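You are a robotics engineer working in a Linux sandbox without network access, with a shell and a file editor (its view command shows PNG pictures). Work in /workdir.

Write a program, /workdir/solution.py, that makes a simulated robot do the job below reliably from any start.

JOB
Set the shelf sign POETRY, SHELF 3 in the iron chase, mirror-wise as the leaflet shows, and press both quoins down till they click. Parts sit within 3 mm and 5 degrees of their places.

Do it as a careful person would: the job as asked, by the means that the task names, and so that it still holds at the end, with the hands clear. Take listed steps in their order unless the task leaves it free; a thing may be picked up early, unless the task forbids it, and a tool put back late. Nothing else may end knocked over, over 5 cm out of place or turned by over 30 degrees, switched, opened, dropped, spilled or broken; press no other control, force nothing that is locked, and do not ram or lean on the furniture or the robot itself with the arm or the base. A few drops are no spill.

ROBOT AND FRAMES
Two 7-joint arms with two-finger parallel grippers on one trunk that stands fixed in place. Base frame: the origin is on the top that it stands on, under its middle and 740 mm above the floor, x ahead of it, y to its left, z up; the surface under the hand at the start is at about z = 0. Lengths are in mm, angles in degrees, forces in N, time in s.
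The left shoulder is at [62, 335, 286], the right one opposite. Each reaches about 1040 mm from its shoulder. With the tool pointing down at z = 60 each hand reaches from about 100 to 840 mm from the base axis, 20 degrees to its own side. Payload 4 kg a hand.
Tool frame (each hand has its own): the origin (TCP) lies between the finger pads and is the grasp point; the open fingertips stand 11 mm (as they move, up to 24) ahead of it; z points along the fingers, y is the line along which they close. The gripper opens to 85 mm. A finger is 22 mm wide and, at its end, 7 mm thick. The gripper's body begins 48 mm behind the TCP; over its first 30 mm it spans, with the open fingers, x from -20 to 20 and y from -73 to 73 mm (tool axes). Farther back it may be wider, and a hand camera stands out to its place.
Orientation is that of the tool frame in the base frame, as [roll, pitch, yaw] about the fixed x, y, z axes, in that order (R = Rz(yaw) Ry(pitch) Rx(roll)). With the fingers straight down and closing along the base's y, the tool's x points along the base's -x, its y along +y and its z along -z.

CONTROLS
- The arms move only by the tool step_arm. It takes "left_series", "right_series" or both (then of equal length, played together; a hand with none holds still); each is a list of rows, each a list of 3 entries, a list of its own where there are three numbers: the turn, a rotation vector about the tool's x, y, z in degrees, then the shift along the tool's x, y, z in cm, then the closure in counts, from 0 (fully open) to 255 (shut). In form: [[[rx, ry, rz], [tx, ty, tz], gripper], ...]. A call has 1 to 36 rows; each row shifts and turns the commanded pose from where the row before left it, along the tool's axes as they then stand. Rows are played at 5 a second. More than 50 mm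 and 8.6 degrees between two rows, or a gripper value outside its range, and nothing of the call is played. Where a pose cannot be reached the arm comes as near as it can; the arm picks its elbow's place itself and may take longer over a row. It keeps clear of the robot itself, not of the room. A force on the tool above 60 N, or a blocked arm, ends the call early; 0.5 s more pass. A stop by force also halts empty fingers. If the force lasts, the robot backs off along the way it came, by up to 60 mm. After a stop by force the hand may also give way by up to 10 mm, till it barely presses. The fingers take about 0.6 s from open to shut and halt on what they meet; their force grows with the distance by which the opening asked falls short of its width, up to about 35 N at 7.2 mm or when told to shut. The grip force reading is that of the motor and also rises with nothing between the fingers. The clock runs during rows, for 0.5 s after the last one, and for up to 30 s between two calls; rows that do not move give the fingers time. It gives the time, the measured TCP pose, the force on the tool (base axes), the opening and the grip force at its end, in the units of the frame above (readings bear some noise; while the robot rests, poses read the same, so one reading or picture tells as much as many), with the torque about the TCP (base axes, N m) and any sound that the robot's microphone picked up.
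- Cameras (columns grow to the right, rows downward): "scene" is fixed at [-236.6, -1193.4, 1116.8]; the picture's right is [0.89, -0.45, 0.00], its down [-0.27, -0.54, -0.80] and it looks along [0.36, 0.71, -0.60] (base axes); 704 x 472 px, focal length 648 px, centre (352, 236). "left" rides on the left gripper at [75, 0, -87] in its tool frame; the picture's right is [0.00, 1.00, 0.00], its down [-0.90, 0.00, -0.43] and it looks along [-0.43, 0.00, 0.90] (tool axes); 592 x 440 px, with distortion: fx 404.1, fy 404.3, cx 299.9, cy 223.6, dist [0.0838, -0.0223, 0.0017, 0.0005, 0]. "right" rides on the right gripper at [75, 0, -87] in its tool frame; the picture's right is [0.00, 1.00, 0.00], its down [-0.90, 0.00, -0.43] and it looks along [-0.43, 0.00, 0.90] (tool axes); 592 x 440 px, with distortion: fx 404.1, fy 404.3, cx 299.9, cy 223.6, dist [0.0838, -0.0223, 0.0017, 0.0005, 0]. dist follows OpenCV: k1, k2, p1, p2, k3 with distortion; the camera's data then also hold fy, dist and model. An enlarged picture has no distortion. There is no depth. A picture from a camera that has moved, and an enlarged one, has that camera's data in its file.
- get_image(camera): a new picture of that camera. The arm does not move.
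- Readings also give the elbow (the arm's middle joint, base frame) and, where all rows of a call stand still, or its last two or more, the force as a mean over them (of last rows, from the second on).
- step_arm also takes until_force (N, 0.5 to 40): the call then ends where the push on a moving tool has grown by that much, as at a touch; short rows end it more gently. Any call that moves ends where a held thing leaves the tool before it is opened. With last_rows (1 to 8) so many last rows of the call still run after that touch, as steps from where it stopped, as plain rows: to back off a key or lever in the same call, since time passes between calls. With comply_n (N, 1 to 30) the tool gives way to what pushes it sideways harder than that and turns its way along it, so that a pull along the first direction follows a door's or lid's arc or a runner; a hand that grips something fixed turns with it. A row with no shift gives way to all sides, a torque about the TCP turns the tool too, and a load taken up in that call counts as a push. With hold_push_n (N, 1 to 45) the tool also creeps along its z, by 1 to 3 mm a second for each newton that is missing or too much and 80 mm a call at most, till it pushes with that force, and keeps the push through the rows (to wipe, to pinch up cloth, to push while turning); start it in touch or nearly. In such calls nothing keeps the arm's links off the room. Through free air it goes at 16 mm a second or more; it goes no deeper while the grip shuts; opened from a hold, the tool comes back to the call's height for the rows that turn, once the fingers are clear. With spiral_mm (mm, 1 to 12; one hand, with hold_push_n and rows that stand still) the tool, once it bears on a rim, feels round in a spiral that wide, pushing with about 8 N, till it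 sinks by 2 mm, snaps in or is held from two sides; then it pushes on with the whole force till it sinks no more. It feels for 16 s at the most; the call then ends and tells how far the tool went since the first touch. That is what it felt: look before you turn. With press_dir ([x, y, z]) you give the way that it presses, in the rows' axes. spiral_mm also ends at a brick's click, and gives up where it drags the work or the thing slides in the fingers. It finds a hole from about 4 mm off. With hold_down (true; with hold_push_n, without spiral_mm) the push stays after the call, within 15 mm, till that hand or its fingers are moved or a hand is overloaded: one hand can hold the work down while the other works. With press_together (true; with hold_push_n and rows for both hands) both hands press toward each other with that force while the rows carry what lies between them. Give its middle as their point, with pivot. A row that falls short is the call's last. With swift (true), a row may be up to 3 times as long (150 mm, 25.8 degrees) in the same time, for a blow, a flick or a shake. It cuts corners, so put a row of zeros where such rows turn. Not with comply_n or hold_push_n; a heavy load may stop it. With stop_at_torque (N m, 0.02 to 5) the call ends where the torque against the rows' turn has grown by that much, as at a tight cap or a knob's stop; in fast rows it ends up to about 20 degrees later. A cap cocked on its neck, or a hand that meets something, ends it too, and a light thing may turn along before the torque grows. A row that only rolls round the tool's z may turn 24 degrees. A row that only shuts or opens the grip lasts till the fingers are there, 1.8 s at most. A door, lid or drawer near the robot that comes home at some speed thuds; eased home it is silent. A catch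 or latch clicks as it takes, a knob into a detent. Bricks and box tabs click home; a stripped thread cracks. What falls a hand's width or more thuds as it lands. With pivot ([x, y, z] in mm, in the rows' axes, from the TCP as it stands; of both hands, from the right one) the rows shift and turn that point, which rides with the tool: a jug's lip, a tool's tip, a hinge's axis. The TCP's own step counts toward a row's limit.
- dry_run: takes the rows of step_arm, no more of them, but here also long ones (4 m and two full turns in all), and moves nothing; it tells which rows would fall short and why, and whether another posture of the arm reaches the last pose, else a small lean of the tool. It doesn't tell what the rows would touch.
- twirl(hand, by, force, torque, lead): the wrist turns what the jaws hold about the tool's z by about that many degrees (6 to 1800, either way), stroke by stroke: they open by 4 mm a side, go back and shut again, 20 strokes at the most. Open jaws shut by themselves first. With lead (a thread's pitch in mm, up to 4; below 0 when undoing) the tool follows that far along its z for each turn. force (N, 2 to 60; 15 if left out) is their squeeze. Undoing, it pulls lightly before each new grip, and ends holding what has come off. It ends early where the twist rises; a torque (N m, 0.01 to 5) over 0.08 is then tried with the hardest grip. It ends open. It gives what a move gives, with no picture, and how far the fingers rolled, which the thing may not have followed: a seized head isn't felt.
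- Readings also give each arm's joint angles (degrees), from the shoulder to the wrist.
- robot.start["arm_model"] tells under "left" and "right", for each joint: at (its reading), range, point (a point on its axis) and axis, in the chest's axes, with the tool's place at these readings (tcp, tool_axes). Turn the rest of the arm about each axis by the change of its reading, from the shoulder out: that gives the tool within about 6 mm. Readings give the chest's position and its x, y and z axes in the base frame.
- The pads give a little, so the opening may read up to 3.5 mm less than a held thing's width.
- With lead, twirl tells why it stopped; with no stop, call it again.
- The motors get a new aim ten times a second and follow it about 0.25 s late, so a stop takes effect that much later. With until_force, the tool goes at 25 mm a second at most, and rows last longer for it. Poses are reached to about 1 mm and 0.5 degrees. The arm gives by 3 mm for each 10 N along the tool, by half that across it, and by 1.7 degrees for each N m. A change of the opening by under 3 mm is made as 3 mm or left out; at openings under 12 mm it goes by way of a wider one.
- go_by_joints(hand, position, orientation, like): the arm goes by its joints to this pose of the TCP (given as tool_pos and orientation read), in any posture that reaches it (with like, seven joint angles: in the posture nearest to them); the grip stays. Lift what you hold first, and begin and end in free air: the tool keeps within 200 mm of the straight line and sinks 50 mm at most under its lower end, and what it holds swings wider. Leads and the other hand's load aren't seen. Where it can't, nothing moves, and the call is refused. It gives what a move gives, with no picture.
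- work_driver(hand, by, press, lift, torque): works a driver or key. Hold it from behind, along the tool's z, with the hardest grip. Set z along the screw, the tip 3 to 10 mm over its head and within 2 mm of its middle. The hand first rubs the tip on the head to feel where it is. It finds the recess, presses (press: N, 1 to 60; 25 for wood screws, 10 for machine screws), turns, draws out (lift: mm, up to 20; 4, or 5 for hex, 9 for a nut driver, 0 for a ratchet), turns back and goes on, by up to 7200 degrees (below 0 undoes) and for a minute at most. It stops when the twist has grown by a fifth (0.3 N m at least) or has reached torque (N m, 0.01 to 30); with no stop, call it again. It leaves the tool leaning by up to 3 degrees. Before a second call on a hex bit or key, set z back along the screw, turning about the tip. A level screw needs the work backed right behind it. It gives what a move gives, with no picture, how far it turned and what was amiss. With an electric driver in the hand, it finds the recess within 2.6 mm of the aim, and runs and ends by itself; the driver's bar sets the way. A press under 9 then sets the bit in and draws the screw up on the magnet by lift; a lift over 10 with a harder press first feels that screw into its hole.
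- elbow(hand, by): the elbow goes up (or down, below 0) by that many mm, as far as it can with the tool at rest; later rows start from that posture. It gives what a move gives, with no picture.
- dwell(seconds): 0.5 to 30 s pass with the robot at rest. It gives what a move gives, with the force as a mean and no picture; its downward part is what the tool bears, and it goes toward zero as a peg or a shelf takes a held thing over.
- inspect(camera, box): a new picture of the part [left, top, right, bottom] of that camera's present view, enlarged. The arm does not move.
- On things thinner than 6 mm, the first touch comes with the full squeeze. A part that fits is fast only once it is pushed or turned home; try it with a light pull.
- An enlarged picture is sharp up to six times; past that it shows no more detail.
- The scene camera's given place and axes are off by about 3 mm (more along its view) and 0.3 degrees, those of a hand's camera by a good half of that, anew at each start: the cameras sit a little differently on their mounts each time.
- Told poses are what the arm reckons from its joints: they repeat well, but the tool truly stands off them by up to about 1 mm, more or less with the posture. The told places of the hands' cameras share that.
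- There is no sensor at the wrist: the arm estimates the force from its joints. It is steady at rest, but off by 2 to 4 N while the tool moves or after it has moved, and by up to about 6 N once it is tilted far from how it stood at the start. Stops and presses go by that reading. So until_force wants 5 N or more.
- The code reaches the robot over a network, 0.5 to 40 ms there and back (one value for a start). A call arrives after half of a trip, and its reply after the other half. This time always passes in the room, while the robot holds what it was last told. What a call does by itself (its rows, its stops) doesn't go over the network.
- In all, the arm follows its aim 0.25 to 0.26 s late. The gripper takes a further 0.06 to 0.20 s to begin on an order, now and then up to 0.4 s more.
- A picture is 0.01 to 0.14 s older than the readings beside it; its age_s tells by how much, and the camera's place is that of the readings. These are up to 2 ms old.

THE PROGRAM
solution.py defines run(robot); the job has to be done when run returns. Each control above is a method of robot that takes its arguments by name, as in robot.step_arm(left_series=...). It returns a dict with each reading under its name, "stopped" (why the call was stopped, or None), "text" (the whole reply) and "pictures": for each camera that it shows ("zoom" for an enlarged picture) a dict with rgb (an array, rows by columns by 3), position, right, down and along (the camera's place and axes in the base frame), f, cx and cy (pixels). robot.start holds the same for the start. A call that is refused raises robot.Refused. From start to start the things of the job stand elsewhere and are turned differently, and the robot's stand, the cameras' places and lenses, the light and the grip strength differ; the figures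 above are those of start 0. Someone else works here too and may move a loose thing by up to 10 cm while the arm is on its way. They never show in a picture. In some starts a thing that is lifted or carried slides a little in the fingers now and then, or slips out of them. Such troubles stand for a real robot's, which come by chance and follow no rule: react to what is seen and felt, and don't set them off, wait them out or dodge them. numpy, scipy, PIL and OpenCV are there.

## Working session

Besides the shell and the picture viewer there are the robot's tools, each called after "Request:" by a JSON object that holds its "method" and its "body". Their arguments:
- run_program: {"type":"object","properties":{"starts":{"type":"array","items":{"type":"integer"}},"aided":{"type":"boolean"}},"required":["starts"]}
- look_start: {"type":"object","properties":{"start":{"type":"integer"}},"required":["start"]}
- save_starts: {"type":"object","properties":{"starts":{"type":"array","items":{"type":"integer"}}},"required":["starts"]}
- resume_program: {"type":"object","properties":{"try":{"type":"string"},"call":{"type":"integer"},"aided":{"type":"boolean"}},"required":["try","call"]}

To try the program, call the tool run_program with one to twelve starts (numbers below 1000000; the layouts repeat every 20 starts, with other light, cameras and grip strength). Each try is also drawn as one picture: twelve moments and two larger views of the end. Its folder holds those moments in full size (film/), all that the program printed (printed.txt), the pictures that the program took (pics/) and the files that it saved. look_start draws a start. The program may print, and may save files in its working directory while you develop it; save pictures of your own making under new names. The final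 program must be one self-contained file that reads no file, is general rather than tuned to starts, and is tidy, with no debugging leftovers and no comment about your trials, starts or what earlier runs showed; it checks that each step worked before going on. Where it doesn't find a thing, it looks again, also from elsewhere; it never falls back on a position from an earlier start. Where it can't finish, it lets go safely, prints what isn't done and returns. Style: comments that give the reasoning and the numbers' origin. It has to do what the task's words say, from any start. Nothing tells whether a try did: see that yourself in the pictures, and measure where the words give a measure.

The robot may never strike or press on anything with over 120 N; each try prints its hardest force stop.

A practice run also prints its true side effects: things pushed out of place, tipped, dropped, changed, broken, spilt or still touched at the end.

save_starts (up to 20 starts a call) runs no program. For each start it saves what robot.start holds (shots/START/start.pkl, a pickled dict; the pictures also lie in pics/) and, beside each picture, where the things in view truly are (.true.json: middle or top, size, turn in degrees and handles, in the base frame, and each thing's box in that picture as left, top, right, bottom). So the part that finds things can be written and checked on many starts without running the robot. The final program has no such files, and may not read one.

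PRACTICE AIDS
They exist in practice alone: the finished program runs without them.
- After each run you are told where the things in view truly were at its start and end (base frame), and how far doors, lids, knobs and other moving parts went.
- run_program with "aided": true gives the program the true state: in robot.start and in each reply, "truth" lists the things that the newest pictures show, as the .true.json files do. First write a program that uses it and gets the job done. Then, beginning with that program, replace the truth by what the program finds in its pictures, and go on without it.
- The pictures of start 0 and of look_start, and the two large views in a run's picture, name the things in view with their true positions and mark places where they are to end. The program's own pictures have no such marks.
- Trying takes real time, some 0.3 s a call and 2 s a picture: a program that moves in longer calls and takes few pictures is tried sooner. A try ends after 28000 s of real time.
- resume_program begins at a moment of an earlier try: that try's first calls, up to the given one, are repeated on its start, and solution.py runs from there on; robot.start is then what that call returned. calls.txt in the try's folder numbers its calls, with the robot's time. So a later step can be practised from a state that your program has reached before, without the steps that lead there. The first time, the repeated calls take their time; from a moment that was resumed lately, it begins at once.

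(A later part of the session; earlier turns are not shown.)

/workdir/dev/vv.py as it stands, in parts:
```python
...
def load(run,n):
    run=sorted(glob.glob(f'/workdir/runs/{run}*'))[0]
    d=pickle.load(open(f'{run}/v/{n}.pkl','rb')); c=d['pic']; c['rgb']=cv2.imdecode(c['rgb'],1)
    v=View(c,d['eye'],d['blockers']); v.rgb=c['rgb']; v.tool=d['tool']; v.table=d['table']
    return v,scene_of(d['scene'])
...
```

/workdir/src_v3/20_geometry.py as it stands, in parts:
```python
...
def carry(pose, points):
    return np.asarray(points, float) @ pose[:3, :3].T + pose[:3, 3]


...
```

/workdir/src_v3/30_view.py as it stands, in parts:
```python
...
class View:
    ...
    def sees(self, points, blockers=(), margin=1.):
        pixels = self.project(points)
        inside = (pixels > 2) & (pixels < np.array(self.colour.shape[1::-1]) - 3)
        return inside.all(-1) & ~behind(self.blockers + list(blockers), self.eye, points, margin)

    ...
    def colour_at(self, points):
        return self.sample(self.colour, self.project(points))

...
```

Request:
{"method": "run_program", "body": {"starts": [12,1]}}

```text
start 12: the program crashed; ended at 624 s after 523 calls; force stops 0; side effects: none; picture: runs/019_start12/film.png
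truly, at the start (base frame, mm): iron chase middle [365.0, -20.0, 8.0], turned -90.0 degrees; narrow quad middle [532.0, 132.0, 9.0], turned 164.0 degrees; letter p block middle [527.0, -190.0, 12.0], turned -41.0 degrees; letter o block middle [420.0, -246.0, 18.0], turned 167.0 degrees; letter e block middle [214.0, 184.0, 12.0], turned -170.0 degrees; letter t block middle [504.0, -440.0, 12.0], turned 144.0 degrees; letter r block middle [516.0, -124.0, 12.0], turned 100.0 degrees; letter y block middle [472.0, -364.0, 18.0], turned 57.0 degrees; narrow quad middle [403.0, -198.0, 15.0], turned -13.0 degrees; long reglet middle [162.0, 86.0, 9.0], turned -26.0 degrees; letter s block middle [392.0, -331.0, 18.0], turned 82.0 degrees; letter h block middle [270.0, 398.0, 12.0], turned -64.0 degrees; letter e block middle [307.0, 128.0, 12.0], turned 79.0 degrees; letter l block middle [442.0, 282.0, 18.0], turned -5.0 degrees; letter f block middle [478.0, 16.0, 12.0], turned 104.0 degrees; word space block middle [225.0, -39.0, 9.0], turned -3.0 degrees
truly, at the end (base frame, mm): iron chase middle [365.0, -20.0, 8.0], turned -90.0 degrees; narrow quad middle [404.0, 38.0, 13.0], turned 90.0 degrees; letter p block middle [404.0, -92.0, 16.0], turned -90.0 degrees; letter o block middle [404.0, -69.0, 16.0], turned -90.0 degrees; letter e block middle [356.0, -57.0, 16.0], turned -90.0 degrees; letter t block middle [404.0, -26.0, 16.0], turned -90.0 degrees; letter r block middle [404.0, -3.0, 16.0], turned -90.0 degrees; letter y block middle [404.0, 20.0, 16.0], turned -90.0 degrees; narrow quad middle [404.0, -109.0, 13.0], turned -90.0 degrees; long reglet middle [332.0, -35.0, 13.0], turned -90.0 degrees; letter s block middle [356.0, -103.0, 16.0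], turned -90.0 degrees; letter h block middle [356.0, -79.0, 16.0], turned -90.0 degrees; letter e block middle [404.0, -46.0, 16.0], turned -90.0 degrees; letter l block middle [356.0, -38.0, 16.0], turned -90.0 degrees; letter f block middle [356.0, -19.0, 16.0], turned -90.0 degrees; word space block middle [356.0, 7.0, 13.0], turned -90.0 degrees
Traceback (most recent call last):
  File "solution.py", line 1579, in run
    job.work()
    ~~~~~~~~^^
  File "solution.py", line 1567, in work
    self.press_quoin(hand, slot)
    ~~~~~~~~~~~~~~~~^^^^^^^^^^^^
  File "solution.py", line 1620, in g
    try: r=f(self,*a,**k)
           ~^^^^^^^^^^^^^
  File "solution.py", line 1525, in press_quoin
    self.rise(hand)
    ~~~~~~~~~^^^^^^
  File "solution.py", line 1289, in rise
    hand.go([shifted(hand.aim, (HOVER + 12 - tips[2]) * Z)])
    ~~~~~~~^^^^^^^^^^^^^^^^^^^^^^^^^^^^^^^^^^^^^^^^^^^^^^^^^
  File "solution.py", line 970, in go
    raise Mishap(f'the {self.name} hand stopped: {stopped}')
<run_path>.Mishap: the right hand stopped: it fell short

start 1: the program crashed; ended at 692 s after 542 calls; force stops 0; side effects: none; picture: runs/019_start1/film.png
truly, at the start (base frame, mm): iron chase middle [382.0, -33.0, 8.0], turned -85.0 degrees; narrow quad middle [543.0, 288.0, 9.0], turned -159.0 degrees; letter p block middle [264.0, -411.0, 12.0], turned 40.0 degrees; letter o block middle [173.0, -291.0, 12.0], turned 81.0 degrees; letter e block middle [215.0, 162.0, 12.0], turned 93.0 degrees; letter t block middle [531.0, -175.0, 12.0], turned -178.0 degrees; letter r block middle [305.0, -349.0, 12.0], turned -1.0 degrees; letter y block middle [447.0, -380.0, 18.0], turned -40.0 degrees; narrow quad middle [539.0, -342.0, 9.0], turned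 51.0 degrees; long reglet middle [165.0, -8.0, 9.0], turned -167.0 degrees; letter s block middle [234.0, -323.0, 12.0], turned 163.0 degrees; letter h block middle [360.0, 462.0, 12.0], turned 134.0 degrees; letter e block middle [512.0, 117.0, 12.0], turned -143.0 degrees; letter l block middle [434.0, 190.0, 18.0], turned -16.0 degrees; letter f block middle [254.0, 413.0, 12.0], turned 100.0 degrees; word space block middle [260.0, 66.0, 9.0], turned 66.0 degrees
truly, at the end (base frame, mm): iron chase middle [383.0, -33.0, 8.0], turned -85.0 degrees; narrow quad middle [416.0, 28.0, 13.0], turned 95.0 degrees; letter p block middle [428.0, -101.0, 16.0], turned -85.0 degrees; letter o block middle [426.0, -78.0, 16.0], turned 95.0 degrees; letter e block middle [424.0, -56.0, 16.0], turned -85.0 degrees; letter t block middle [422.0, -35.0, 16.0], turned -85.0 degrees; letter r block middle [420.0, -13.0, 16.0], turned -85.0 degrees; letter y block middle [418.0, 10.0, 16.0], turned -85.0 degrees; narrow quad middle [429.0, -118.0, 13.0], turned 95.0 degrees; long reglet middle [351.0, -51.0, 13.0], turned -85.0 degrees; letter s block middle [381.0, -117.0, 16.0], turned -85.0 degrees; letter h block middle [379.0, -93.0, 16.0], turned -85.0 degrees; letter e block middle [377.0, -71.0, 16.0], turned -85.0 degrees; letter l block middle [375.0, -52.0, 16.0], turned -85.0 degrees; letter f block middle [373.0, -33.0, 16.0], turned -85.0 degrees; word space block middle [371.0, -7.0, 13.0], turned -85.0 degrees
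Traceback (most recent call last):
  File "solution.py", line 1579, in run
    job.work()
    ~~~~~~~~^^
  File "solution.py", line 1567, in work
    self.press_quoin(hand, slot)
    ~~~~~~~~~~~~~~~~^^^^^^^^^^^^
  File "solution.py", line 1620, in g
    try: r=f(self,*a,**k)
           ~^^^^^^^^^^^^^
  File "solution.py", line 1525, in press_quoin
    self.rise(hand)
    ~~~~~~~~~^^^^^^
  File "solution.py", line 1289, in rise
    hand.go([shifted(hand.aim, (HOVER + 12 - tips[2]) * Z)])
    ~~~~~~~^^^^^^^^^^^^^^^^^^^^^^^^^^^^^^^^^^^^^^^^^^^^^^^^^
  File "solution.py", line 970, in go
    raise Mishap(f'the {self.name} hand stopped: {stopped}')
<run_path>.Mishap: the left hand stopped: it fell short
```

```bash
cd /workdir; for s in 12 1; do echo; echo START $s; grep -E "!!|STOP|SHORT|dry|amiss \['" runs/019_start$s/log.txt | cut -c1-220 | head -20; sed -n '/^== 16/,$p' runs/019_start$s/log.txt | cut -c1-260; done
```

```text
START 12
   forme Y(0.8 -0.2 0.0)! qu(-0.3 -0.2 0.1) lo(-0.5 -0.1 0.0) S(0.4 -0.4 0.0) H(-1.8 -0.5 2.3) amiss ['Y']
   forme lo(-0.2 0.0 0.0) S(-0.0 -0.3 -0.2) H(0.0 -0.3 0.0) E(-0.0 -0.1 0.0) L(-0.6 -0.1 0.1) amiss ['quad']
   forme S(0.5 -0.4 -0.2) H(0.9 -0.4 -0.1) E(1.2 -0.3 -0.2) L(1.3 -0.3 0.0) F(0.8 -0.3 -0.1) amiss ['quad']
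   forme H(0.2 -0.3 -0.2) E(0.2 -0.1 0.0) L(0.2 -0.0 -0.4) F(-0.1 -0.3 0.0) wo(-0.7 -0.3 0.0) amiss ['quad']
   forme E(0.2 -0.1 0.0) L(0.5 -0.1 0.0) F(0.3 -0.3 0.0) wo(-0.7 -0.2 0.0) 3(-0.4 -0.3 -0.6) amiss ['long reglet']
   forme L(0.7 0.3 -0.7) F(0.1 0.3 0.7) wo(-0.7 -0.2 0.0)! 3(0.1 0.2 0.0) lo(-0.7 -0.2 0.0) amiss ['word space']
   forme F(-0.0 2.2 0.0) wo(-0.7 -0.2 0.0) 3(0.1 0.3 1.0) lo(-0.7 -0.2 0.0)! sh(0.2 0.3 -0.1) amiss ['quad', 'long reglet', 'long reglet']
   forme wo(-0.7 -0.2 0.0)! 3(0.2 0.2 1.2) lo(-0.7 -0.2 0.0) sh(0.4 -0.2 0.1) bl(-0.5 -0.6 -0.3) amiss ['quad', 'long reglet', 'word space']
   forme 3(0.3 -0.0 0.1) lo(-0.4 -0.2 0.0) sh(0.4 -0.2 0.1) bl(-0.5 -0.6 -0.3) re(1.2 -0.2 0.2) amiss ['quad', 'long reglet', 'word space']
   forme 3(-0.1 0.7 0.3) lo(-0.4 -0.2 0.0) sh(0.6 0.8 0.3) bl(0.0 0.2 0.0) re(1.2 -0.2 0.2) amiss ['long reglet', 'word space']
   #516 t612.9 STOP right stopped in row 1 (right hand): the force on the tool changed by as much as was asked; the commanded pose now lies on the row's line, as far along as the tool got  [373.1, 68.1, 50.0] [-0.1, -0.6
   #519 t618.0 STOP right None {'heard': 'snap'} [372.8, 68.2, 48.6] [-4.3, -5.6, 19.2] 0.0
   SHORT right want (372.9 68.3 80.9)(-0.3 -0.1) got (372.4 67.9 57.5)(-0.4 -0.1) j [61.7, 43.6, 16.3, 93.4, -16.0, 45.2, -38.7] time_s: 623.9|left_tool_pos: [360.3, 489.7, 409.8]|left_orientation: [179.7, -21.9, -89.6]|
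  !! press_quoin #523 v105 Mishap the right hand stopped: it fell short
== 16 long reglet call 356 t 419.5 real 398
 exam v75 long reglet (161.5 86.7 8.5)h154.1 -> ['long reglet(162.3 85.9 8.5)h154.0*'] gone []
 pick v76 right (125.3 103.9 35.7)(154.0 0.0) -> (331.6 6.3 46.9)(89.8 0.0) slot op 13.9 w14.0 err (0.2 0.2 -0.0) fit 0.81(-0.2 -0.1)0.0
   hold v77 0.85 d (0.4 0.0 0.4) (0.0 0.6 0.0)
   chase v77 0.78(0.3 -0.4)0.1
   put part (-0.0 0.3 7.0) tool (332.2 5.4 47.2) aim- (1.6 -2.7 -0.3) F [-3.4, 5.6, -1.8]
   chase v78 0.80(-0.6 0.2)0.0
   forme L(0.7 0.3 -0.7) F(0.1 0.3 0.7) wo(-0.7 -0.2 0.0)! 3(0.1 0.2 0.0) lo(-0.7 -0.2 0.0) amiss ['word space']
== 17 short reglet call 378 t 448.6 real 427
 exam v79 short reglet (251.9 -183.6 8.5)h91.8 -> ['short reglet(253.3 -183.9 8.5)h91.5*'] gone []
 pick v80 left (253.9 -204.9 35.7)(-88.5 0.0) -> (393.3 52.5 46.9)(-0.1 0.0) slot op 13.9 w14.0 err (0.8 -0.3 0.5) fit 0.83(0.1 -0.7)0.0
   hold v81 0.88 d (-0.9 0.0 1.1) (-0.0 -1.1 0.0)
   chase v81 0.77(0.5 -0.3)0.2
   put part (0.6 -0.7 6.0) tool (395.4 51.3 46.4) aim- (1.1 -2.2 0.5) F [-3.9, 4.6, 2.1]
   chase v82 0.80(-0.1 -0.2)0.0
   forme F(-0.0 2.2 0.0) wo(-0.7 -0.2 0.0) 3(0.1 0.3 1.0) lo(-0.7 -0.2 0.0)! sh(0.2 0.3 -0.1) amiss ['quad', 'long reglet', 'long reglet']
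== 18 blue quoin call 400 t 476.0 real 452
 exam v84 blue quoin (209.6 17.0 7.5)h-175.9up(-0.1 1.0 0.0) -> ['blue quoin(209.3 17.5 7.5)h3.9up(0.1 -1.0 0.0)*'] gone []
 pick v85 left (210.1 5.9 26.1)(-86.1 -30.0) -> (210.0 14.4 23.2)(57.4 60.0) spot op 43.9 w43.7 err (-0.7 0.0 0.2) fit 0.87(0.7 -2.7)0.4
   hold v86 0.84 d (-2.3 0.0 3.6) (-0.0 1.0 -0.0)
 exam v88 blue quoin (220.1 30.2 10.4)h147.6 -> ['blue quoin(220.8 30.5 10.4)h-33.0*'] gone []
 pick v89 left (220.8 30.5 39.5)(-33.0 0.0) -> (372.2 66.7 46.7)(-0.2 0.0) slot op 13.9 w15.0 err (-0.8 0.4 -0.2) fit 0.83(0.4 0.5)0.1
   hold v90 0.80 d (-0.7 0.0 1.4) (0.0 -0.7 0.0)
   chase v90 0.81(1.3 0.2)0.0
   put part (-0.7 -0.3 3.7) tool (372.3 66.7 46.6) aim- (0.6 0.2 0.1) F [1.3, 0.3, -1.3]
   chase v91 0.83(-0.4 -0.6)0.1
   forme wo(-0.7 -0.2 0.0)! 3(0.2 0.2 1.2) lo(-0.7 -0.2 0.0) sh(0.4 -0.2 0.1) bl(-0.5 -0.6 -0.3) amiss ['quad', 'long reglet', 'word space']
== 19 red quoin call 446 t 535.1 real 499
 exam v93 red quoin (144.6 -52.4 7.5)h58.1up(0.8 -0.5 0.0) -> ['red quoin(144.6 -54.0 7.5)h-122.2up(-0.8 0.5 0.0)*'] gone []
 pick v94 left (144.6 -54.0 19.4)(-32.2 0.0) -> (190.0 -60.0 20.6)(-72.0 0.0) spot op 72.0 w71.6 err (-0.1 -0.1 0.1) fit 0.85(0.6 -0.5)0.3
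   hold v95 0.79 d (-0.8 0.0 0.7) (0.0 -0.4 0.0)
 exam v97 red quoin (190.4 -60.6 7.5)h-162.1up(-0.3 1.0 -0.0) -> ['red quoin(189.5 -59.2 7.5)h-162.0up(-0.3 1.0 0.0)*'] gone []
 pick v98 right (186.9 -51.1 20.7)(108.0 -30.0) -> (197.6 -70.8 20.2)(125.0 60.0) spot op 72.0 w71.6 err (-0.3 0.1 0.0) fit 0.85(0.2 1.4)0.0
   hold v99 0.85 d (-2.4 0.0 3.8) (0.0 1.0 -0.0)
 exam v101 red quoin (190.1 -60.1 10.4)h-144.9 -> ['red quoin(190.3 -58.6 10.4)h35.3*'] gone []
 pick v102 right (190.3 -58.6 39.5)(35.3 0.0) -> (317.9 -35.4 46.7)(89.9 0.0) slot op 13.9 w15.0 err (-0.6 0.1 0.5) fit 0.83(-0.6 -0.3)0.0
   hold v103 0.85 d (-0.7 -0.0 1.7) (-0.0 -0.2 0.0)
   chase v103 0.82(-1.0 1.0)0.2
   put part (-0.2 0.4 4.3) tool (317.2 -34.6 47.0) aim- (-0.4 -0.2 -0.3) F [-0.6, 1.5, -0.8]
   chase v104 0.82(0.5 0.7)0.1
   forme 3(0.3 -0.0 0.1) lo(-0.4 -0.2 0.0) sh(0.4 -0.2 0.1) bl(-0.5 -0.6 -0.3) re(1.2 -0.2 0.2) amiss ['quad', 'long reglet', 'word space']
   chase v105 0.77(0.4 -0.5)0.5
   forme 3(-0.1 0.7 0.3) lo(-0.4 -0.2 0.0) sh(0.6 0.8 0.3) bl(0.0 0.2 0.0) re(1.2 -0.2 0.2) amiss ['long reglet', 'word space']
   #516 t612.9 STOP right stopped in row 1 (right hand): the force on the tool changed by as much as was asked; the commanded pose now lies on the row's line, as far along as the tool got  [373.1, 68.1, 50.0] [-0.1, -0.6, 1.2] 0.0
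   put  tool (373.1 68.1 50.0) aim- (0.0 0.0 0.0) F [-0.1, -0.6, 1.2]
   put  tool (373.1 68.2 49.8) aim- (0.0 0.0 0.0) F [-2.0, -2.9, 9.8]
   put  tool (373.1 68.3 49.7) aim- (0.0 0.0 0.0) F [-2.7, -3.9, 13.9]
   #519 t618.0 STOP right None {'heard': 'snap'} [372.8, 68.2, 48.6] [-4.3, -5.6, 19.2] 0.0
   put  tool (372.8 68.2 48.6) aim- (0.0 0.0 0.0) F [-4.3, -5.6, 19.2]
   put  tool (372.8 68.2 48.6) aim- (0.0 0.0 0.0) F [-5.8, -7.8, 27.2]
   put  tool (372.9 68.2 48.6) aim- (0.0 0.0 0.0) F [-7.6, -9.9, 34.8]
   put  tool (372.9 68.3 48.5) aim- (0.0 0.0 0.0) F [-9.7, -12.5, 44.4]
   SHORT right want (372.9 68.3 80.9)(-0.3 -0.1) got (372.4 67.9 57.5)(-0.4 -0.1) j [61.7, 43.6, 16.3, 93.4, -16.0, 45.2, -38.7] time_s: 623.9|left_tool_pos: [360.3, 489.7, 409.8]|left_orientation: [179.7, -21.9, -89.6]|left_contact_force: [1.6, -0.8, -1.4]|le
  !! press_quoin #523 v105 Mishap the right hand stopped: it fell short

START 1
   forme qu(0.0 0.2 0.3)! P(0.2 0.2 0.2) O(0.3 0.1 -0.2) E(0.6 0.0 0.4) T(0.1 -0.5 0.2) amiss ['quad']
   forme O(-0.6 0.2 -0.1)! E(0.3 0.3 0.0) T(0.5 -0.2 0.0) R(0.6 -0.1 0.3) Y(0.1 0.1 -0.2) amiss ['O']
   forme E(0.3 0.3 0.0)! T(0.6 -0.2 0.0) R(0.8 0.0 0.4) Y(0.8 0.0 0.3) qu(0.7 0.1 0.0) amiss ['E']
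   forme qu(0.7 0.0 0.1)! lo(-0.2 0.2 -0.1) S(-0.3 -0.1 -0.1) H(-0.4 -0.2 0.0) E(-0.4 0.0 0.2) amiss ['quad']
   forme lo(0.6 0.3 -0.1) S(0.7 -0.1 -0.1) H(0.4 -0.3 0.3) E(0.5 -0.1 0.1) L(0.2 -0.1 -0.1) amiss ['quad']
   forme S(0.7 -0.1 -0.1) H(-0.0 -0.3 -0.1) E(0.2 -0.1 -0.1) L(-0.2 0.0 -0.1) F(-0.4 -0.2 0.0) amiss ['quad']
   forme H(0.1 -0.3 0.1) E(0.2 -0.1 -0.2) L(0.2 -0.2 0.0) F(-0.0 -0.3 0.1) wo(-0.7 -0.4 -0.3) amiss ['quad']
   forme E(0.2 -0.1 -0.2) L(-0.4 0.0 -0.1) F(-0.1 -0.2 0.0) wo(-0.7 -0.4 -0.3)! 3(-0.6 -0.0 0.0) amiss ['long reglet', 'word space']
   forme L(0.5 0.3 -0.2) F(-0.1 0.3 0.8) wo(-0.7 -0.4 -0.3)! 3(-0.1 0.3 0.1) lo(-0.6 -0.3 -0.3) amiss ['word space']
   forme F(0.8 2.0 0.2) wo(-0.7 -0.4 -0.3) 3(0.3 -0.4 0.7) lo(-0.6 -0.3 -0.3)! sh(0.6 0.2 0.0) amiss ['long reglet', 'long reglet']
   forme wo(-0.7 -0.4 -0.3)! 3(0.0 0.2 0.8) lo(-0.6 -0.3 -0.3) sh(0.4 -0.0 0.3) bl(0.1 -0.3 0.3) amiss ['quad', 'long reglet', 'word space']
   forme 3(0.0 0.2 0.8) lo(0.4 -0.0 -0.1) sh(0.8 -0.3 -0.9) bl(0.1 -0.3 0.3) re(-0.3 -0.2 -0.2) amiss ['long reglet']
   forme 3(0.1 0.2 0.2) lo(0.4 -0.0 -0.1) sh(0.9 0.3 1.0) bl(-0.3 -0.2 0.2) re(1.3 -1.7 0.2) amiss ['quad', 'long reglet', 'word space']
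   #535 t680.4 STOP left stopped in row 1 (left hand): the force on the tool changed by as much as was asked; the commanded pose now lies on the row's line, as far along as the tool got  [381.0, 54.1, 50.5] [-2.5, 1.3, 2
   #539 t687.4 STOP left None {'heard': 'snap'} [381.2, 53.9, 49.2] [-7.4, 6.3, 30.0] 0.0
   SHORT left want (381.2 53.8 80.9)(5.0 0.2) got (382.0 54.3 61.7)(5.1 0.2) j [8.0, 47.7, -51.2, 108.5, -130.2, -49.3, 89.3] time_s: 691.6|left_tool_pos: [382.0, 54.3, 61.7]|left_orientation: [180.0, -0.2, 5.1]|left_con
  !! press_quoin #542 v109 Mishap the left hand stopped: it fell short
== 16 long reglet call 360 t 461.1 real 420
 exam v75 long reglet (164.7 -7.3 8.5)h12.8 -> ['long reglet(164.9 -8.8 8.5)h12.7*'] gone []
 pick v76 right (205.0 0.2 35.7)(12.7 0.0) -> (346.3 -11.1 46.9)(95.0 0.0) slot op 14.0 w14.0 err (-0.2 -0.4 0.8) fit 0.83(0.0 0.4)0.1
   hold v77 0.83 d (0.3 0.0 1.4) (-0.0 0.3 0.0)
   chase v77 0.82(-0.3 1.0)0.0
   put part (0.3 1.1 8.1) tool (347.0 -10.4 47.5) aim- (1.2 -2.4 -0.6) F [-4.3, 5.8, 0.0]
   chase v78 0.82(0.6 -0.1)0.1
   forme L(0.5 0.3 -0.2) F(-0.1 0.3 0.8) wo(-0.7 -0.4 -0.3)! 3(-0.1 0.3 0.1) lo(-0.6 -0.3 -0.3) amiss ['word space']
== 17 short reglet call 380 t 481.8 real 447
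 exam v79 short reglet (278.8 -239.1 8.5)h87.8 -> ['short reglet(280.7 -240.5 8.5)h88.1*'] gone []
 pick v80 left (280.0 -261.5 35.7)(268.1 0.0) -> (404.2 41.5 46.9)(5.0 0.0) slot op 14.0 w14.0 err (-0.3 0.1 -0.0) fit 0.83(-0.8 0.1)0.1
   hold v81 0.83 d (-1.0 -0.0 0.8) (0.0 -1.6 0.0)
   chase v81 0.79(0.5 -0.2)0.0
   put part (0.4 -1.4 6.3) tool (405.5 39.8 46.2) aim- (1.5 -1.3 0.7) F [-4.9, 3.6, 0.3]
   chase v82 0.81(-0.5 0.1)0.1
   forme F(0.8 2.0 0.2) wo(-0.7 -0.4 -0.3) 3(0.3 -0.4 0.7) lo(-0.6 -0.3 -0.3)! sh(0.6 0.2 0.0) amiss ['long reglet', 'long reglet']
== 18 blue quoin call 402 t 511.9 real 472
 exam v84 blue quoin (170.3 238.7 7.5)h94.7up(1.0 0.1 0.0) -> ['blue quoin(171.0 236.7 7.5)h-86.4up(-1.0 -0.1 0.0)*'] gone []
 pick v85 right (171.0 236.7 25.5)(183.6 0.0) -> (190.0 240.0 26.7)(47.5 -0.0) spot op 44.1 w43.7 err (0.2 -0.1 0.3) fit 0.88(-0.5 0.7)0.0
   hold v86 0.84 d (-1.5 -0.0 1.9) (0.0 -0.1 0.0)
 exam v88 blue quoin (189.9 240.0 7.5)h137.1up(0.7 0.7 -0.0) -> ['blue quoin(188.8 239.4 7.5)h137.0up(0.7 0.7 0.0)*'] gone []
 pick v89 right (195.6 246.8 26.1)(47.0 -24.0) -> (186.0 221.9 21.7)(77.5 66.0) spot op 44.1 w43.7 err (-0.3 -0.0 -0.1) fit 0.89(1.3 0.7)0.1
   hold v90 0.87 d (-1.3 -0.0 2.9) (-0.0 0.1 -0.0)
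 exam v92 blue quoin (190.0 238.7 10.4)h167.6 -> ['blue quoin(189.9 239.9 10.4)h167.7*'] gone []
 pick v93 right (189.9 239.9 39.5)(167.7 0.0) -> (381.3 54.0 46.7)(5.0 0.0) slot op 14.0 w15.0 err (-0.5 -0.3 0.0) fit 0.84(-0.2 0.4)0.2
   hold v94 0.80 d (-1.7 -0.0 1.6) (0.0 -0.6 -0.0)
   chase v94 0.80(0.9 -0.2)0.2
   put part (0.4 0.4 3.8) tool (382.7 54.3 47.5) aim- (-0.3 -0.4 -0.8) F [3.2, 1.9, 1.7]
   chase v95 0.83(0.0 0.4)0.0
   forme wo(-0.7 -0.4 -0.3)! 3(0.0 0.2 0.8) lo(-0.6 -0.3 -0.3) sh(0.4 -0.0 0.3) bl(0.1 -0.3 0.3) amiss ['quad', 'long reglet', 'word space']
== 19 red quoin call 466 t 595.0 real 537
 exam v97 red quoin (202.8 -181.1 7.5)h140.7up(0.6 0.8 0.0) -> ['red quoin(203.6 -181.9 7.5)h-41.5up(-0.7 -0.7 0.0)*'] gone []
 pick v98 left (203.6 -181.9 19.4)(228.5 0.0) -> (190.0 -180.0 20.6)(-76.0 -0.0) spot op 72.2 w71.6 err (-0.3 0.2 -0.5) fit 0.89(0.0 -0.7)0.3
   hold v99 0.85 d (-1.5 -0.0 1.4) (-0.0 -0.8 0.0)
 exam v101 red quoin (189.7 -179.2 7.5)h14.0up(0.2 -1.0 0.0) -> ['red quoin(189.9 -178.4 7.5)h13.8up(0.2 -1.0 0.0)*'] gone []
 pick v102 left (191.7 -185.8 20.5)(-76.2 -24.0) -> (193.6 -167.5 19.2)(254.0 66.0) spot op 72.2 w71.6 err (0.2 0.1 0.5) fit 0.88(-0.3 -0.6)0.1
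   hold v103 0.83 d (-0.4 0.0 1.9) (-0.0 0.7 0.0)
 exam v105 red quoin (190.2 -179.5 10.4)h-16.0 -> ['red quoin(189.7 -180.4 10.4)h-16.4*'] gone []
 pick v106 left (189.7 -180.4 39.5)(-16.4 0.0) -> (336.4 -52.1 46.7)(-84.9 0.0) slot op 14.0 w15.0 err (-0.1 -0.0 -0.1) fit 0.85(-0.6 0.3)0.0
   hold v107 0.85 d (-0.1 -0.0 0.5) (0.0 -1.6 0.0)
   chase v107 0.83(-0.2 0.2)0.1
   put part (-0.3 0.7 3.6) tool (337.0 -51.7 46.8) aim- (-0.8 -0.4 -0.1) F [-2.1, 0.0, 0.9]
   chase v108 0.85(-0.1 0.2)0.1
   forme 3(0.0 0.2 0.8) lo(0.4 -0.0 -0.1) sh(0.8 -0.3 -0.9) bl(0.1 -0.3 0.3) re(-0.3 -0.2 -0.2) amiss ['long reglet']
   chase v109 0.80(0.2 -0.4)0.2
   forme 3(0.1 0.2 0.2) lo(0.4 -0.0 -0.1) sh(0.9 0.3 1.0) bl(-0.3 -0.2 0.2) re(1.3 -1.7 0.2) amiss ['quad', 'long reglet', 'word space']
   #535 t680.4 STOP left stopped in row 1 (left hand): the force on the tool changed by as much as was asked; the commanded pose now lies on the row's line, as far along as the tool got  [381.0, 54.1, 50.5] [-2.5, 1.3, 2.0] 0.0
   put  tool (381.0 54.1 50.5) aim- (0.0 0.0 0.0) F [-2.5, 1.3, 2.0]
   put  tool (381.3 54.1 50.3) aim- (0.0 0.0 0.0) F [-2.9, 1.6, 9.8]
   put  tool (381.3 53.8 50.2) aim- (0.0 0.0 0.0) F [-4.1, 2.3, 14.7]
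   put  tool (381.2 53.5 50.0) aim- (0.0 0.0 0.0) F [-5.1, 3.7, 21.3]
   #539 t687.4 STOP left None {'heard': 'snap'} [381.2, 53.9, 49.2] [-7.4, 6.3, 30.0] 0.0
   put  tool (381.2 53.9 49.2) aim- (0.0 0.0 0.0) F [-7.4, 6.3, 30.0]
   put  tool (381.2 53.8 49.2) aim- (0.0 0.0 0.0) F [-8.5, 7.3, 34.6]
   put  tool (381.2 53.8 49.1) aim- (0.0 0.0 0.0) F [-9.7, 9.2, 43.5]
   SHORT left want (381.2 53.8 80.9)(5.0 0.2) got (382.0 54.3 61.7)(5.1 0.2) j [8.0, 47.7, -51.2, 108.5, -130.2, -49.3, 89.3] time_s: 691.6|left_tool_pos: [382.0, 54.3, 61.7]|left_orientation: [180.0, -0.2, 5.1]|left_contact_force: [-0.6, -0.5, -0.6]|left_torq
  !! press_quoin #542 v109 Mishap the left hand stopped: it fell short
```

View /workdir/runs/019_start12/film.png

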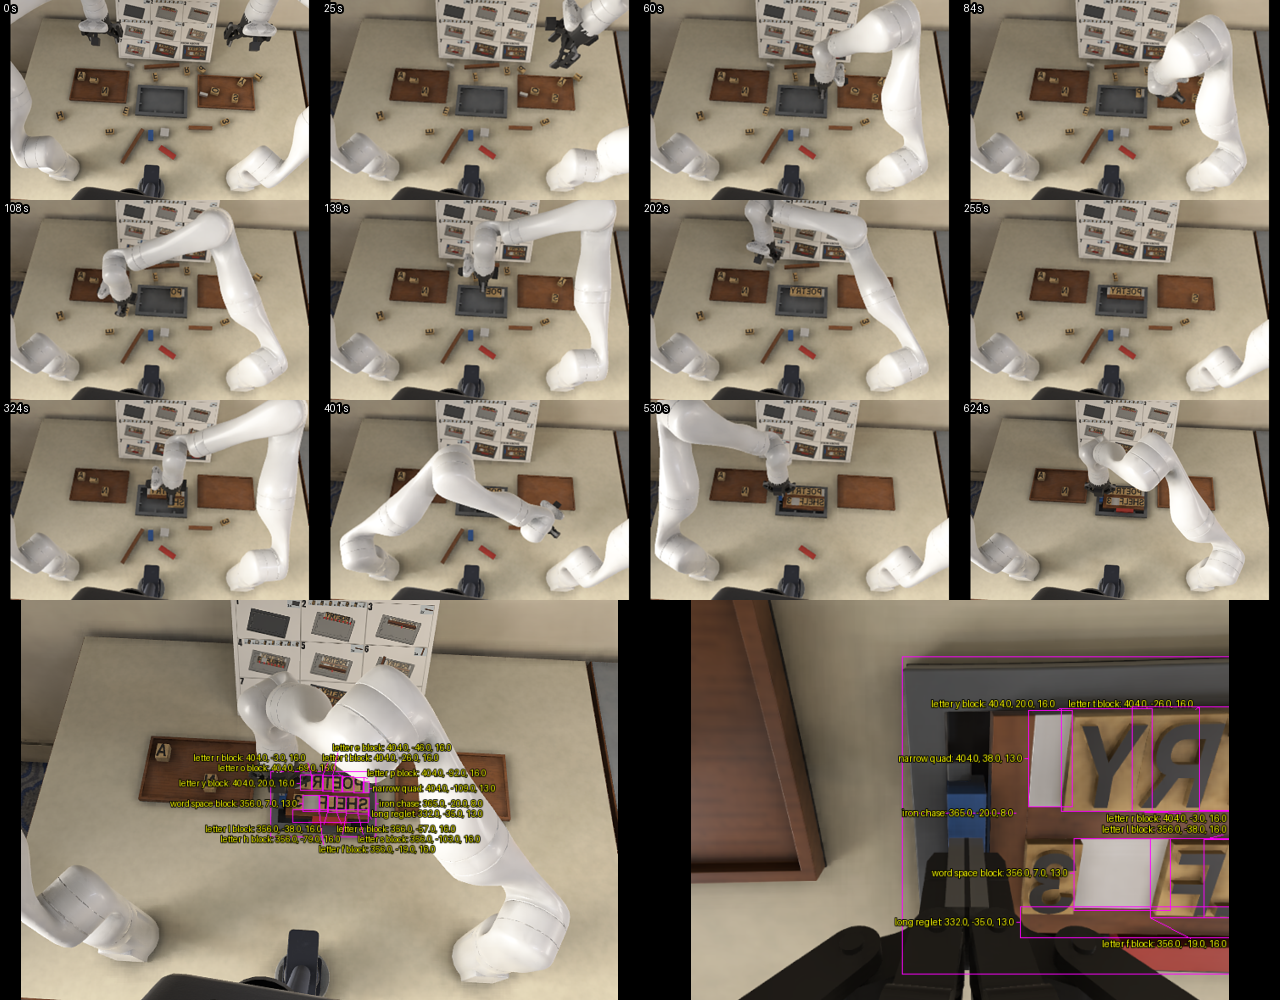

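```bash
cd /workdir; ls -t view | head -40; ls runs/00[1-6]*/ | head -60
```

```text
a.png
b.png
B.png
A.png
leaf.png
scenes18.png
scenes12.png
scenes6.png
scenes0.png
runs/002_start1/:
pics

runs/003_start12/:
calls.txt
film
film.png
pics
printed.txt
solution.py

runs/004_start12/:
calls.txt
film
film.png
pics
printed.txt
solution.py

runs/005_start12/:
calls.txt
film
film.png
pics
printed.txt
solution.py

runs/006_start12/:
calls.txt
film
film.png
pics
printed.txt
solution.py
```

View /workdir/view/leaf.png

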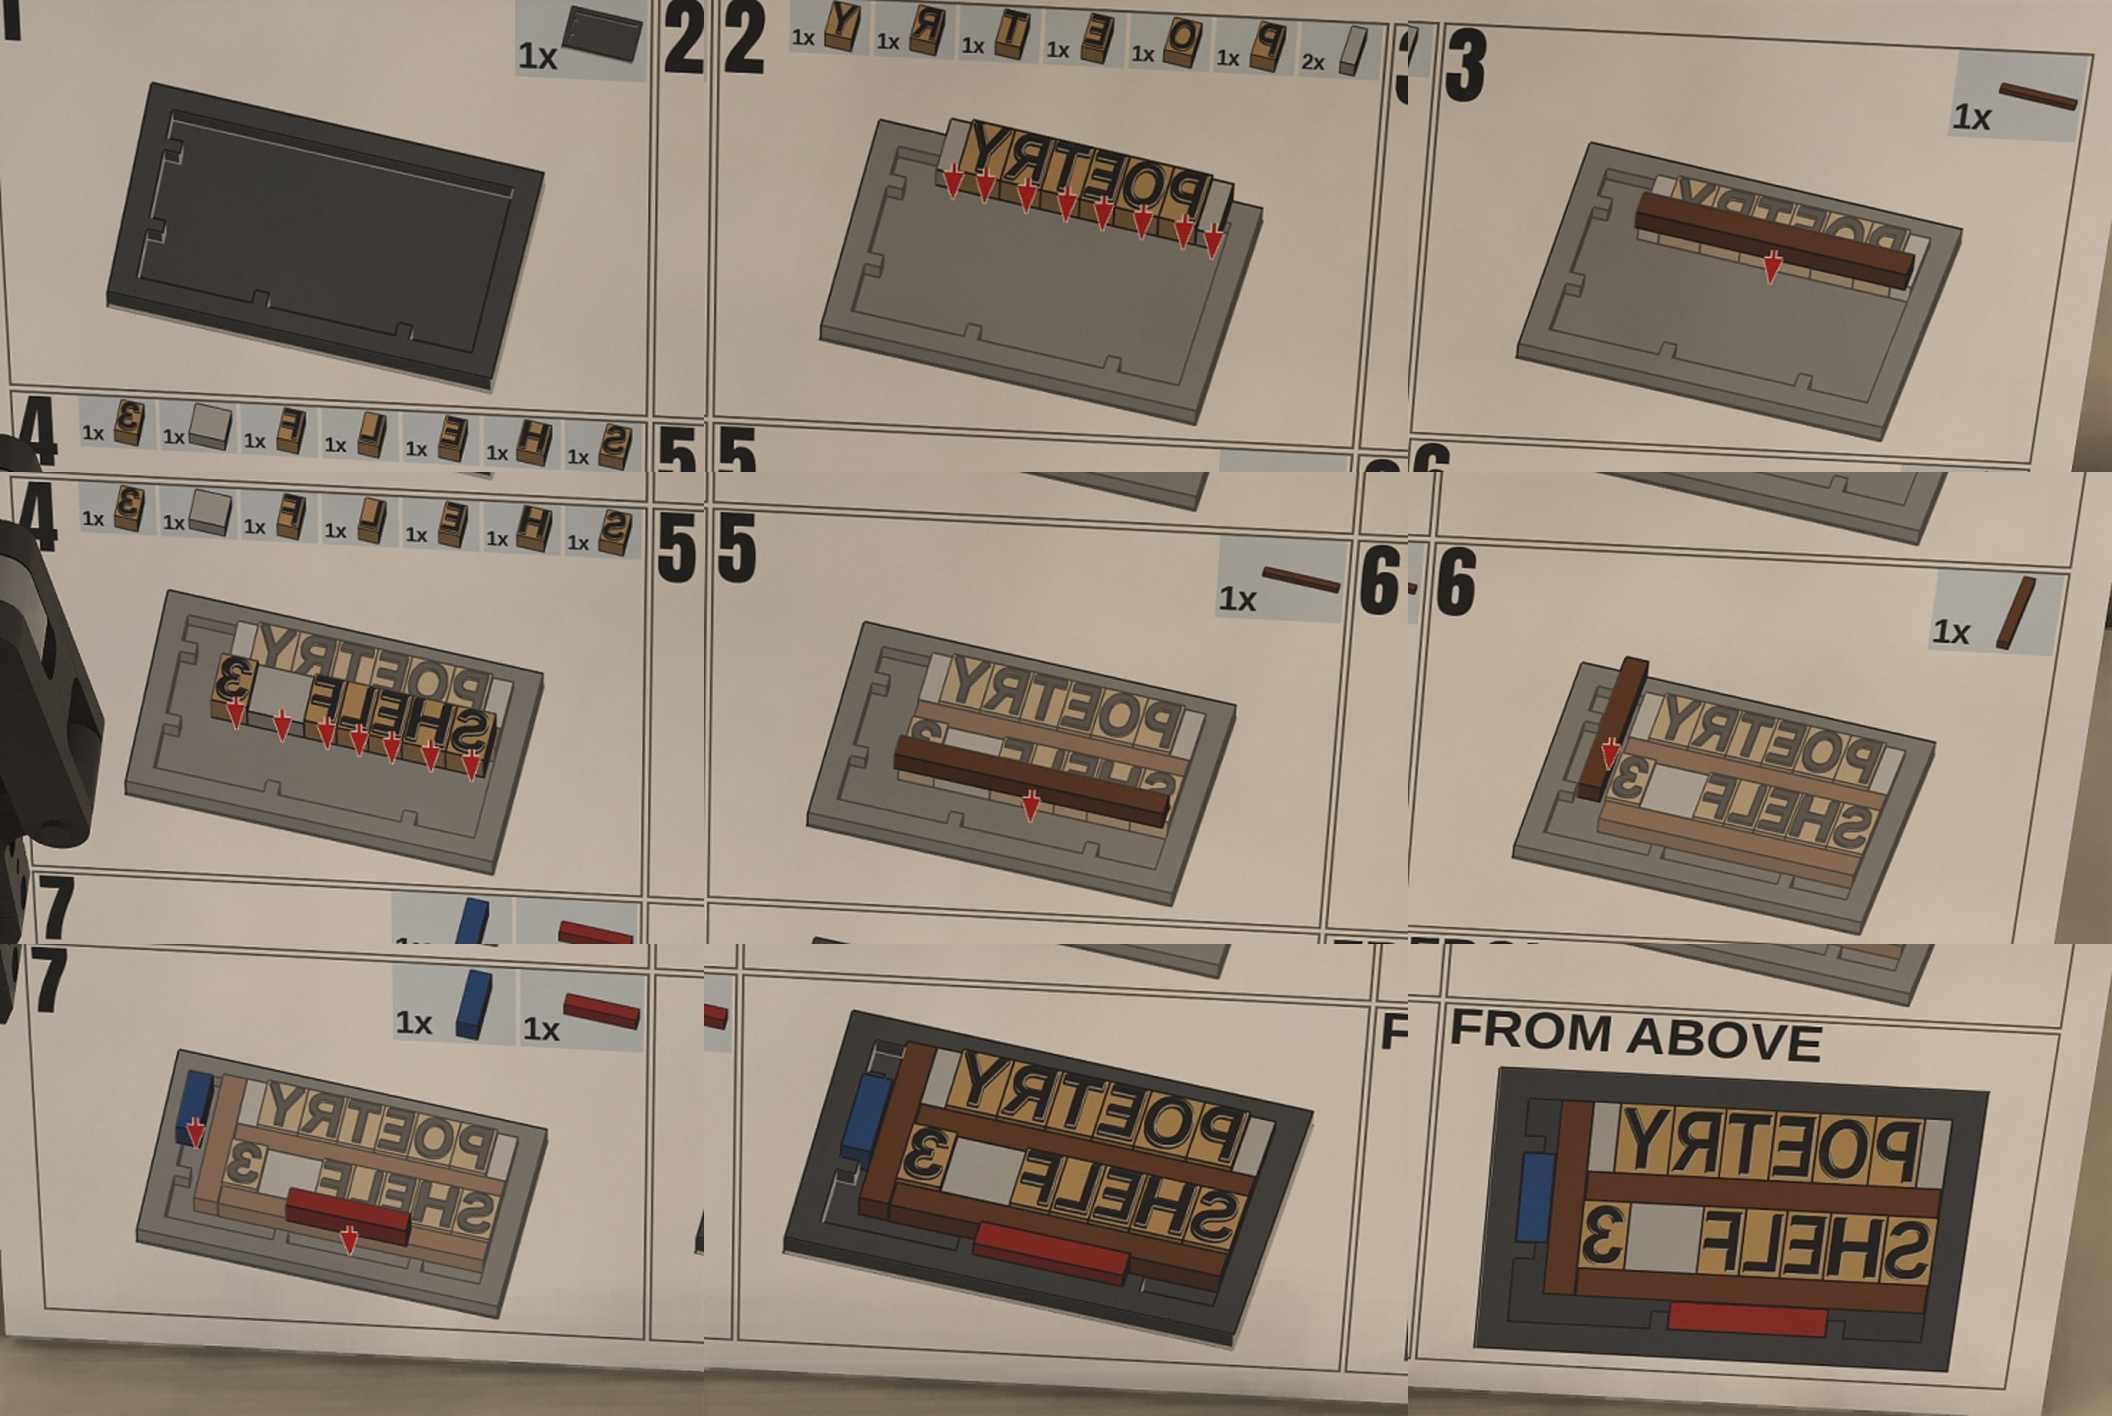

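```bash
cd /workdir; cat > dev/t_col.py <<'E'
from vv import *
for run in ('019_start12','019_start1/','016_start0'):
    run=run.rstrip('/')
    rr=[r for r in glob.glob('/workdir/runs/'+run)][0].split('/')[-1]
    _,sc=load(rr+'/../'+rr if 0 else rr,9) if rr!='019_start1' else load('019_start1',9)
    for n in range(1,9):
        v,_=load(rr,n); out=[]
        for p in sc.loose:
            if p.kind.material=='brown':
                pts=carry(p.pose,[(x,0,8.5) for x in np.linspace(-40,40,9)])[None]
                if v.sees(pts).all(): out.append(('reg',np.median(v.colour_at(pts)[0],0)-(*v.table,0)))
        for t in sc.trays:
            pts=carry(t,[(x,y,6) for x in np.linspace(-100,100,9) for y in np.linspace(-55,55,5)])[None]
            if v.sees(pts).mean()>.9: c=v.colour_at(pts)[0]-(*v.table,0); out.append(('tray',np.median(c,0),np.percentile(c,(25,75),axis=0)[:,2]))
        print(rr,n,out)
E
cd dev; python3 t_col.py | sed 's/array//g; s/, dtype=float32//g' | cut -c1-260; cd ..; python3 dev/vv.py 018_start0 p 23 33 44 65
```

```text
019_start12 1 [('reg', ([0.34, 0.22, 4.27])), ('reg', ([0.31, 0.17, 4.29])), ('tray', ([0.32, 0.16, 4.17]), ([4.09, 4.22]))]
019_start12 2 [('reg', ([0.27, 0.08, 4.4 ])), ('tray', ([0.31, 0.15, 4.18]), ([4.11, 4.24]))]
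019_start12 3 [('tray', ([0.3 , 0.14, 4.22]), ([4.16, 4.28]))]
019_start12 4 []
019_start12 5 [('reg', ([0.31, 0.17, 4.59])), ('reg', ([0.34, 0.22, 4.36])), ('reg', ([0.32, 0.17, 4.39]))]
019_start12 6 [('reg', ([0.33, 0.2 , 4.51])), ('reg', ([0.34, 0.22, 4.35])), ('tray', ([0.32, 0.2 , 4.49]), ([4.41, 4.53]))]
019_start12 7 [('reg', ([0.34, 0.21, 4.43])), ('tray', ([0.33, 0.22, 4.39]), ([4.34, 4.45]))]
019_start12 8 []
019_start1 1 [('reg', ([0.35, 0.22, 4.3 ])), ('reg', ([0.3 , 0.14, 4.37]))]
019_start1 2 [('reg', ([0.25, 0.05, 4.48])), ('tray', ([0.33, 0.18, 4.28]), ([4.22, 4.33]))]
019_start1 3 [('tray', ([0.33, 0.18, 4.23]), ([4.16, 4.27]))]
019_start1 4 []
019_start1 5 [('reg', ([0.31, 0.14, 4.49])), ('reg', ([0.34, 0.23, 4.34])), ('reg', ([0.31, 0.16, 4.38]))]
019_start1 6 [('reg', ([0.33, 0.19, 4.39])), ('reg', ([0.35, 0.23, 4.29])), ('reg', ([0.3 , 0.12, 4.38])), ('tray', ([0.33, 0.21, 4.37]), ([4.34, 4.42]))]
019_start1 7 [('reg', ([0.33, 0.2 , 4.37])), ('tray', ([0.34, 0.22, 4.35]), ([4.33, 4.38]))]
019_start1 8 []
016_start0 1 [('reg', ([0.32, 0.17, 4.25])), ('reg', ([0.35, 0.23, 4.14]))]
016_start0 2 [('reg', ([0.35, 0.23, 4.06])), ('reg', ([0.35, 0.23, 4.04]))]
016_start0 3 [('reg', ([0.34, 0.23, 4.09])), ('tray', ([0.32, 0.17, 3.98]), ([3.93, 4.01]))]
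016_start0 4 [('tray', ([0.32, 0.16, 3.95]), ([3.91, 3.97]))]
016_start0 5 [('reg', ([0.33, 0.2 , 4.28])), ('reg', ([0.34, 0.22, 4.21])), ('tray', ([0.33, 0.21, 4.28]), ([4.26, 4.31]))]
016_start0 6 [('reg', ([0.33, 0.2 , 4.23])), ('tray', ([0.34, 0.22, 4.22]), ([4.18, 4.25]))]
016_start0 7 []
016_start0 8 []
```

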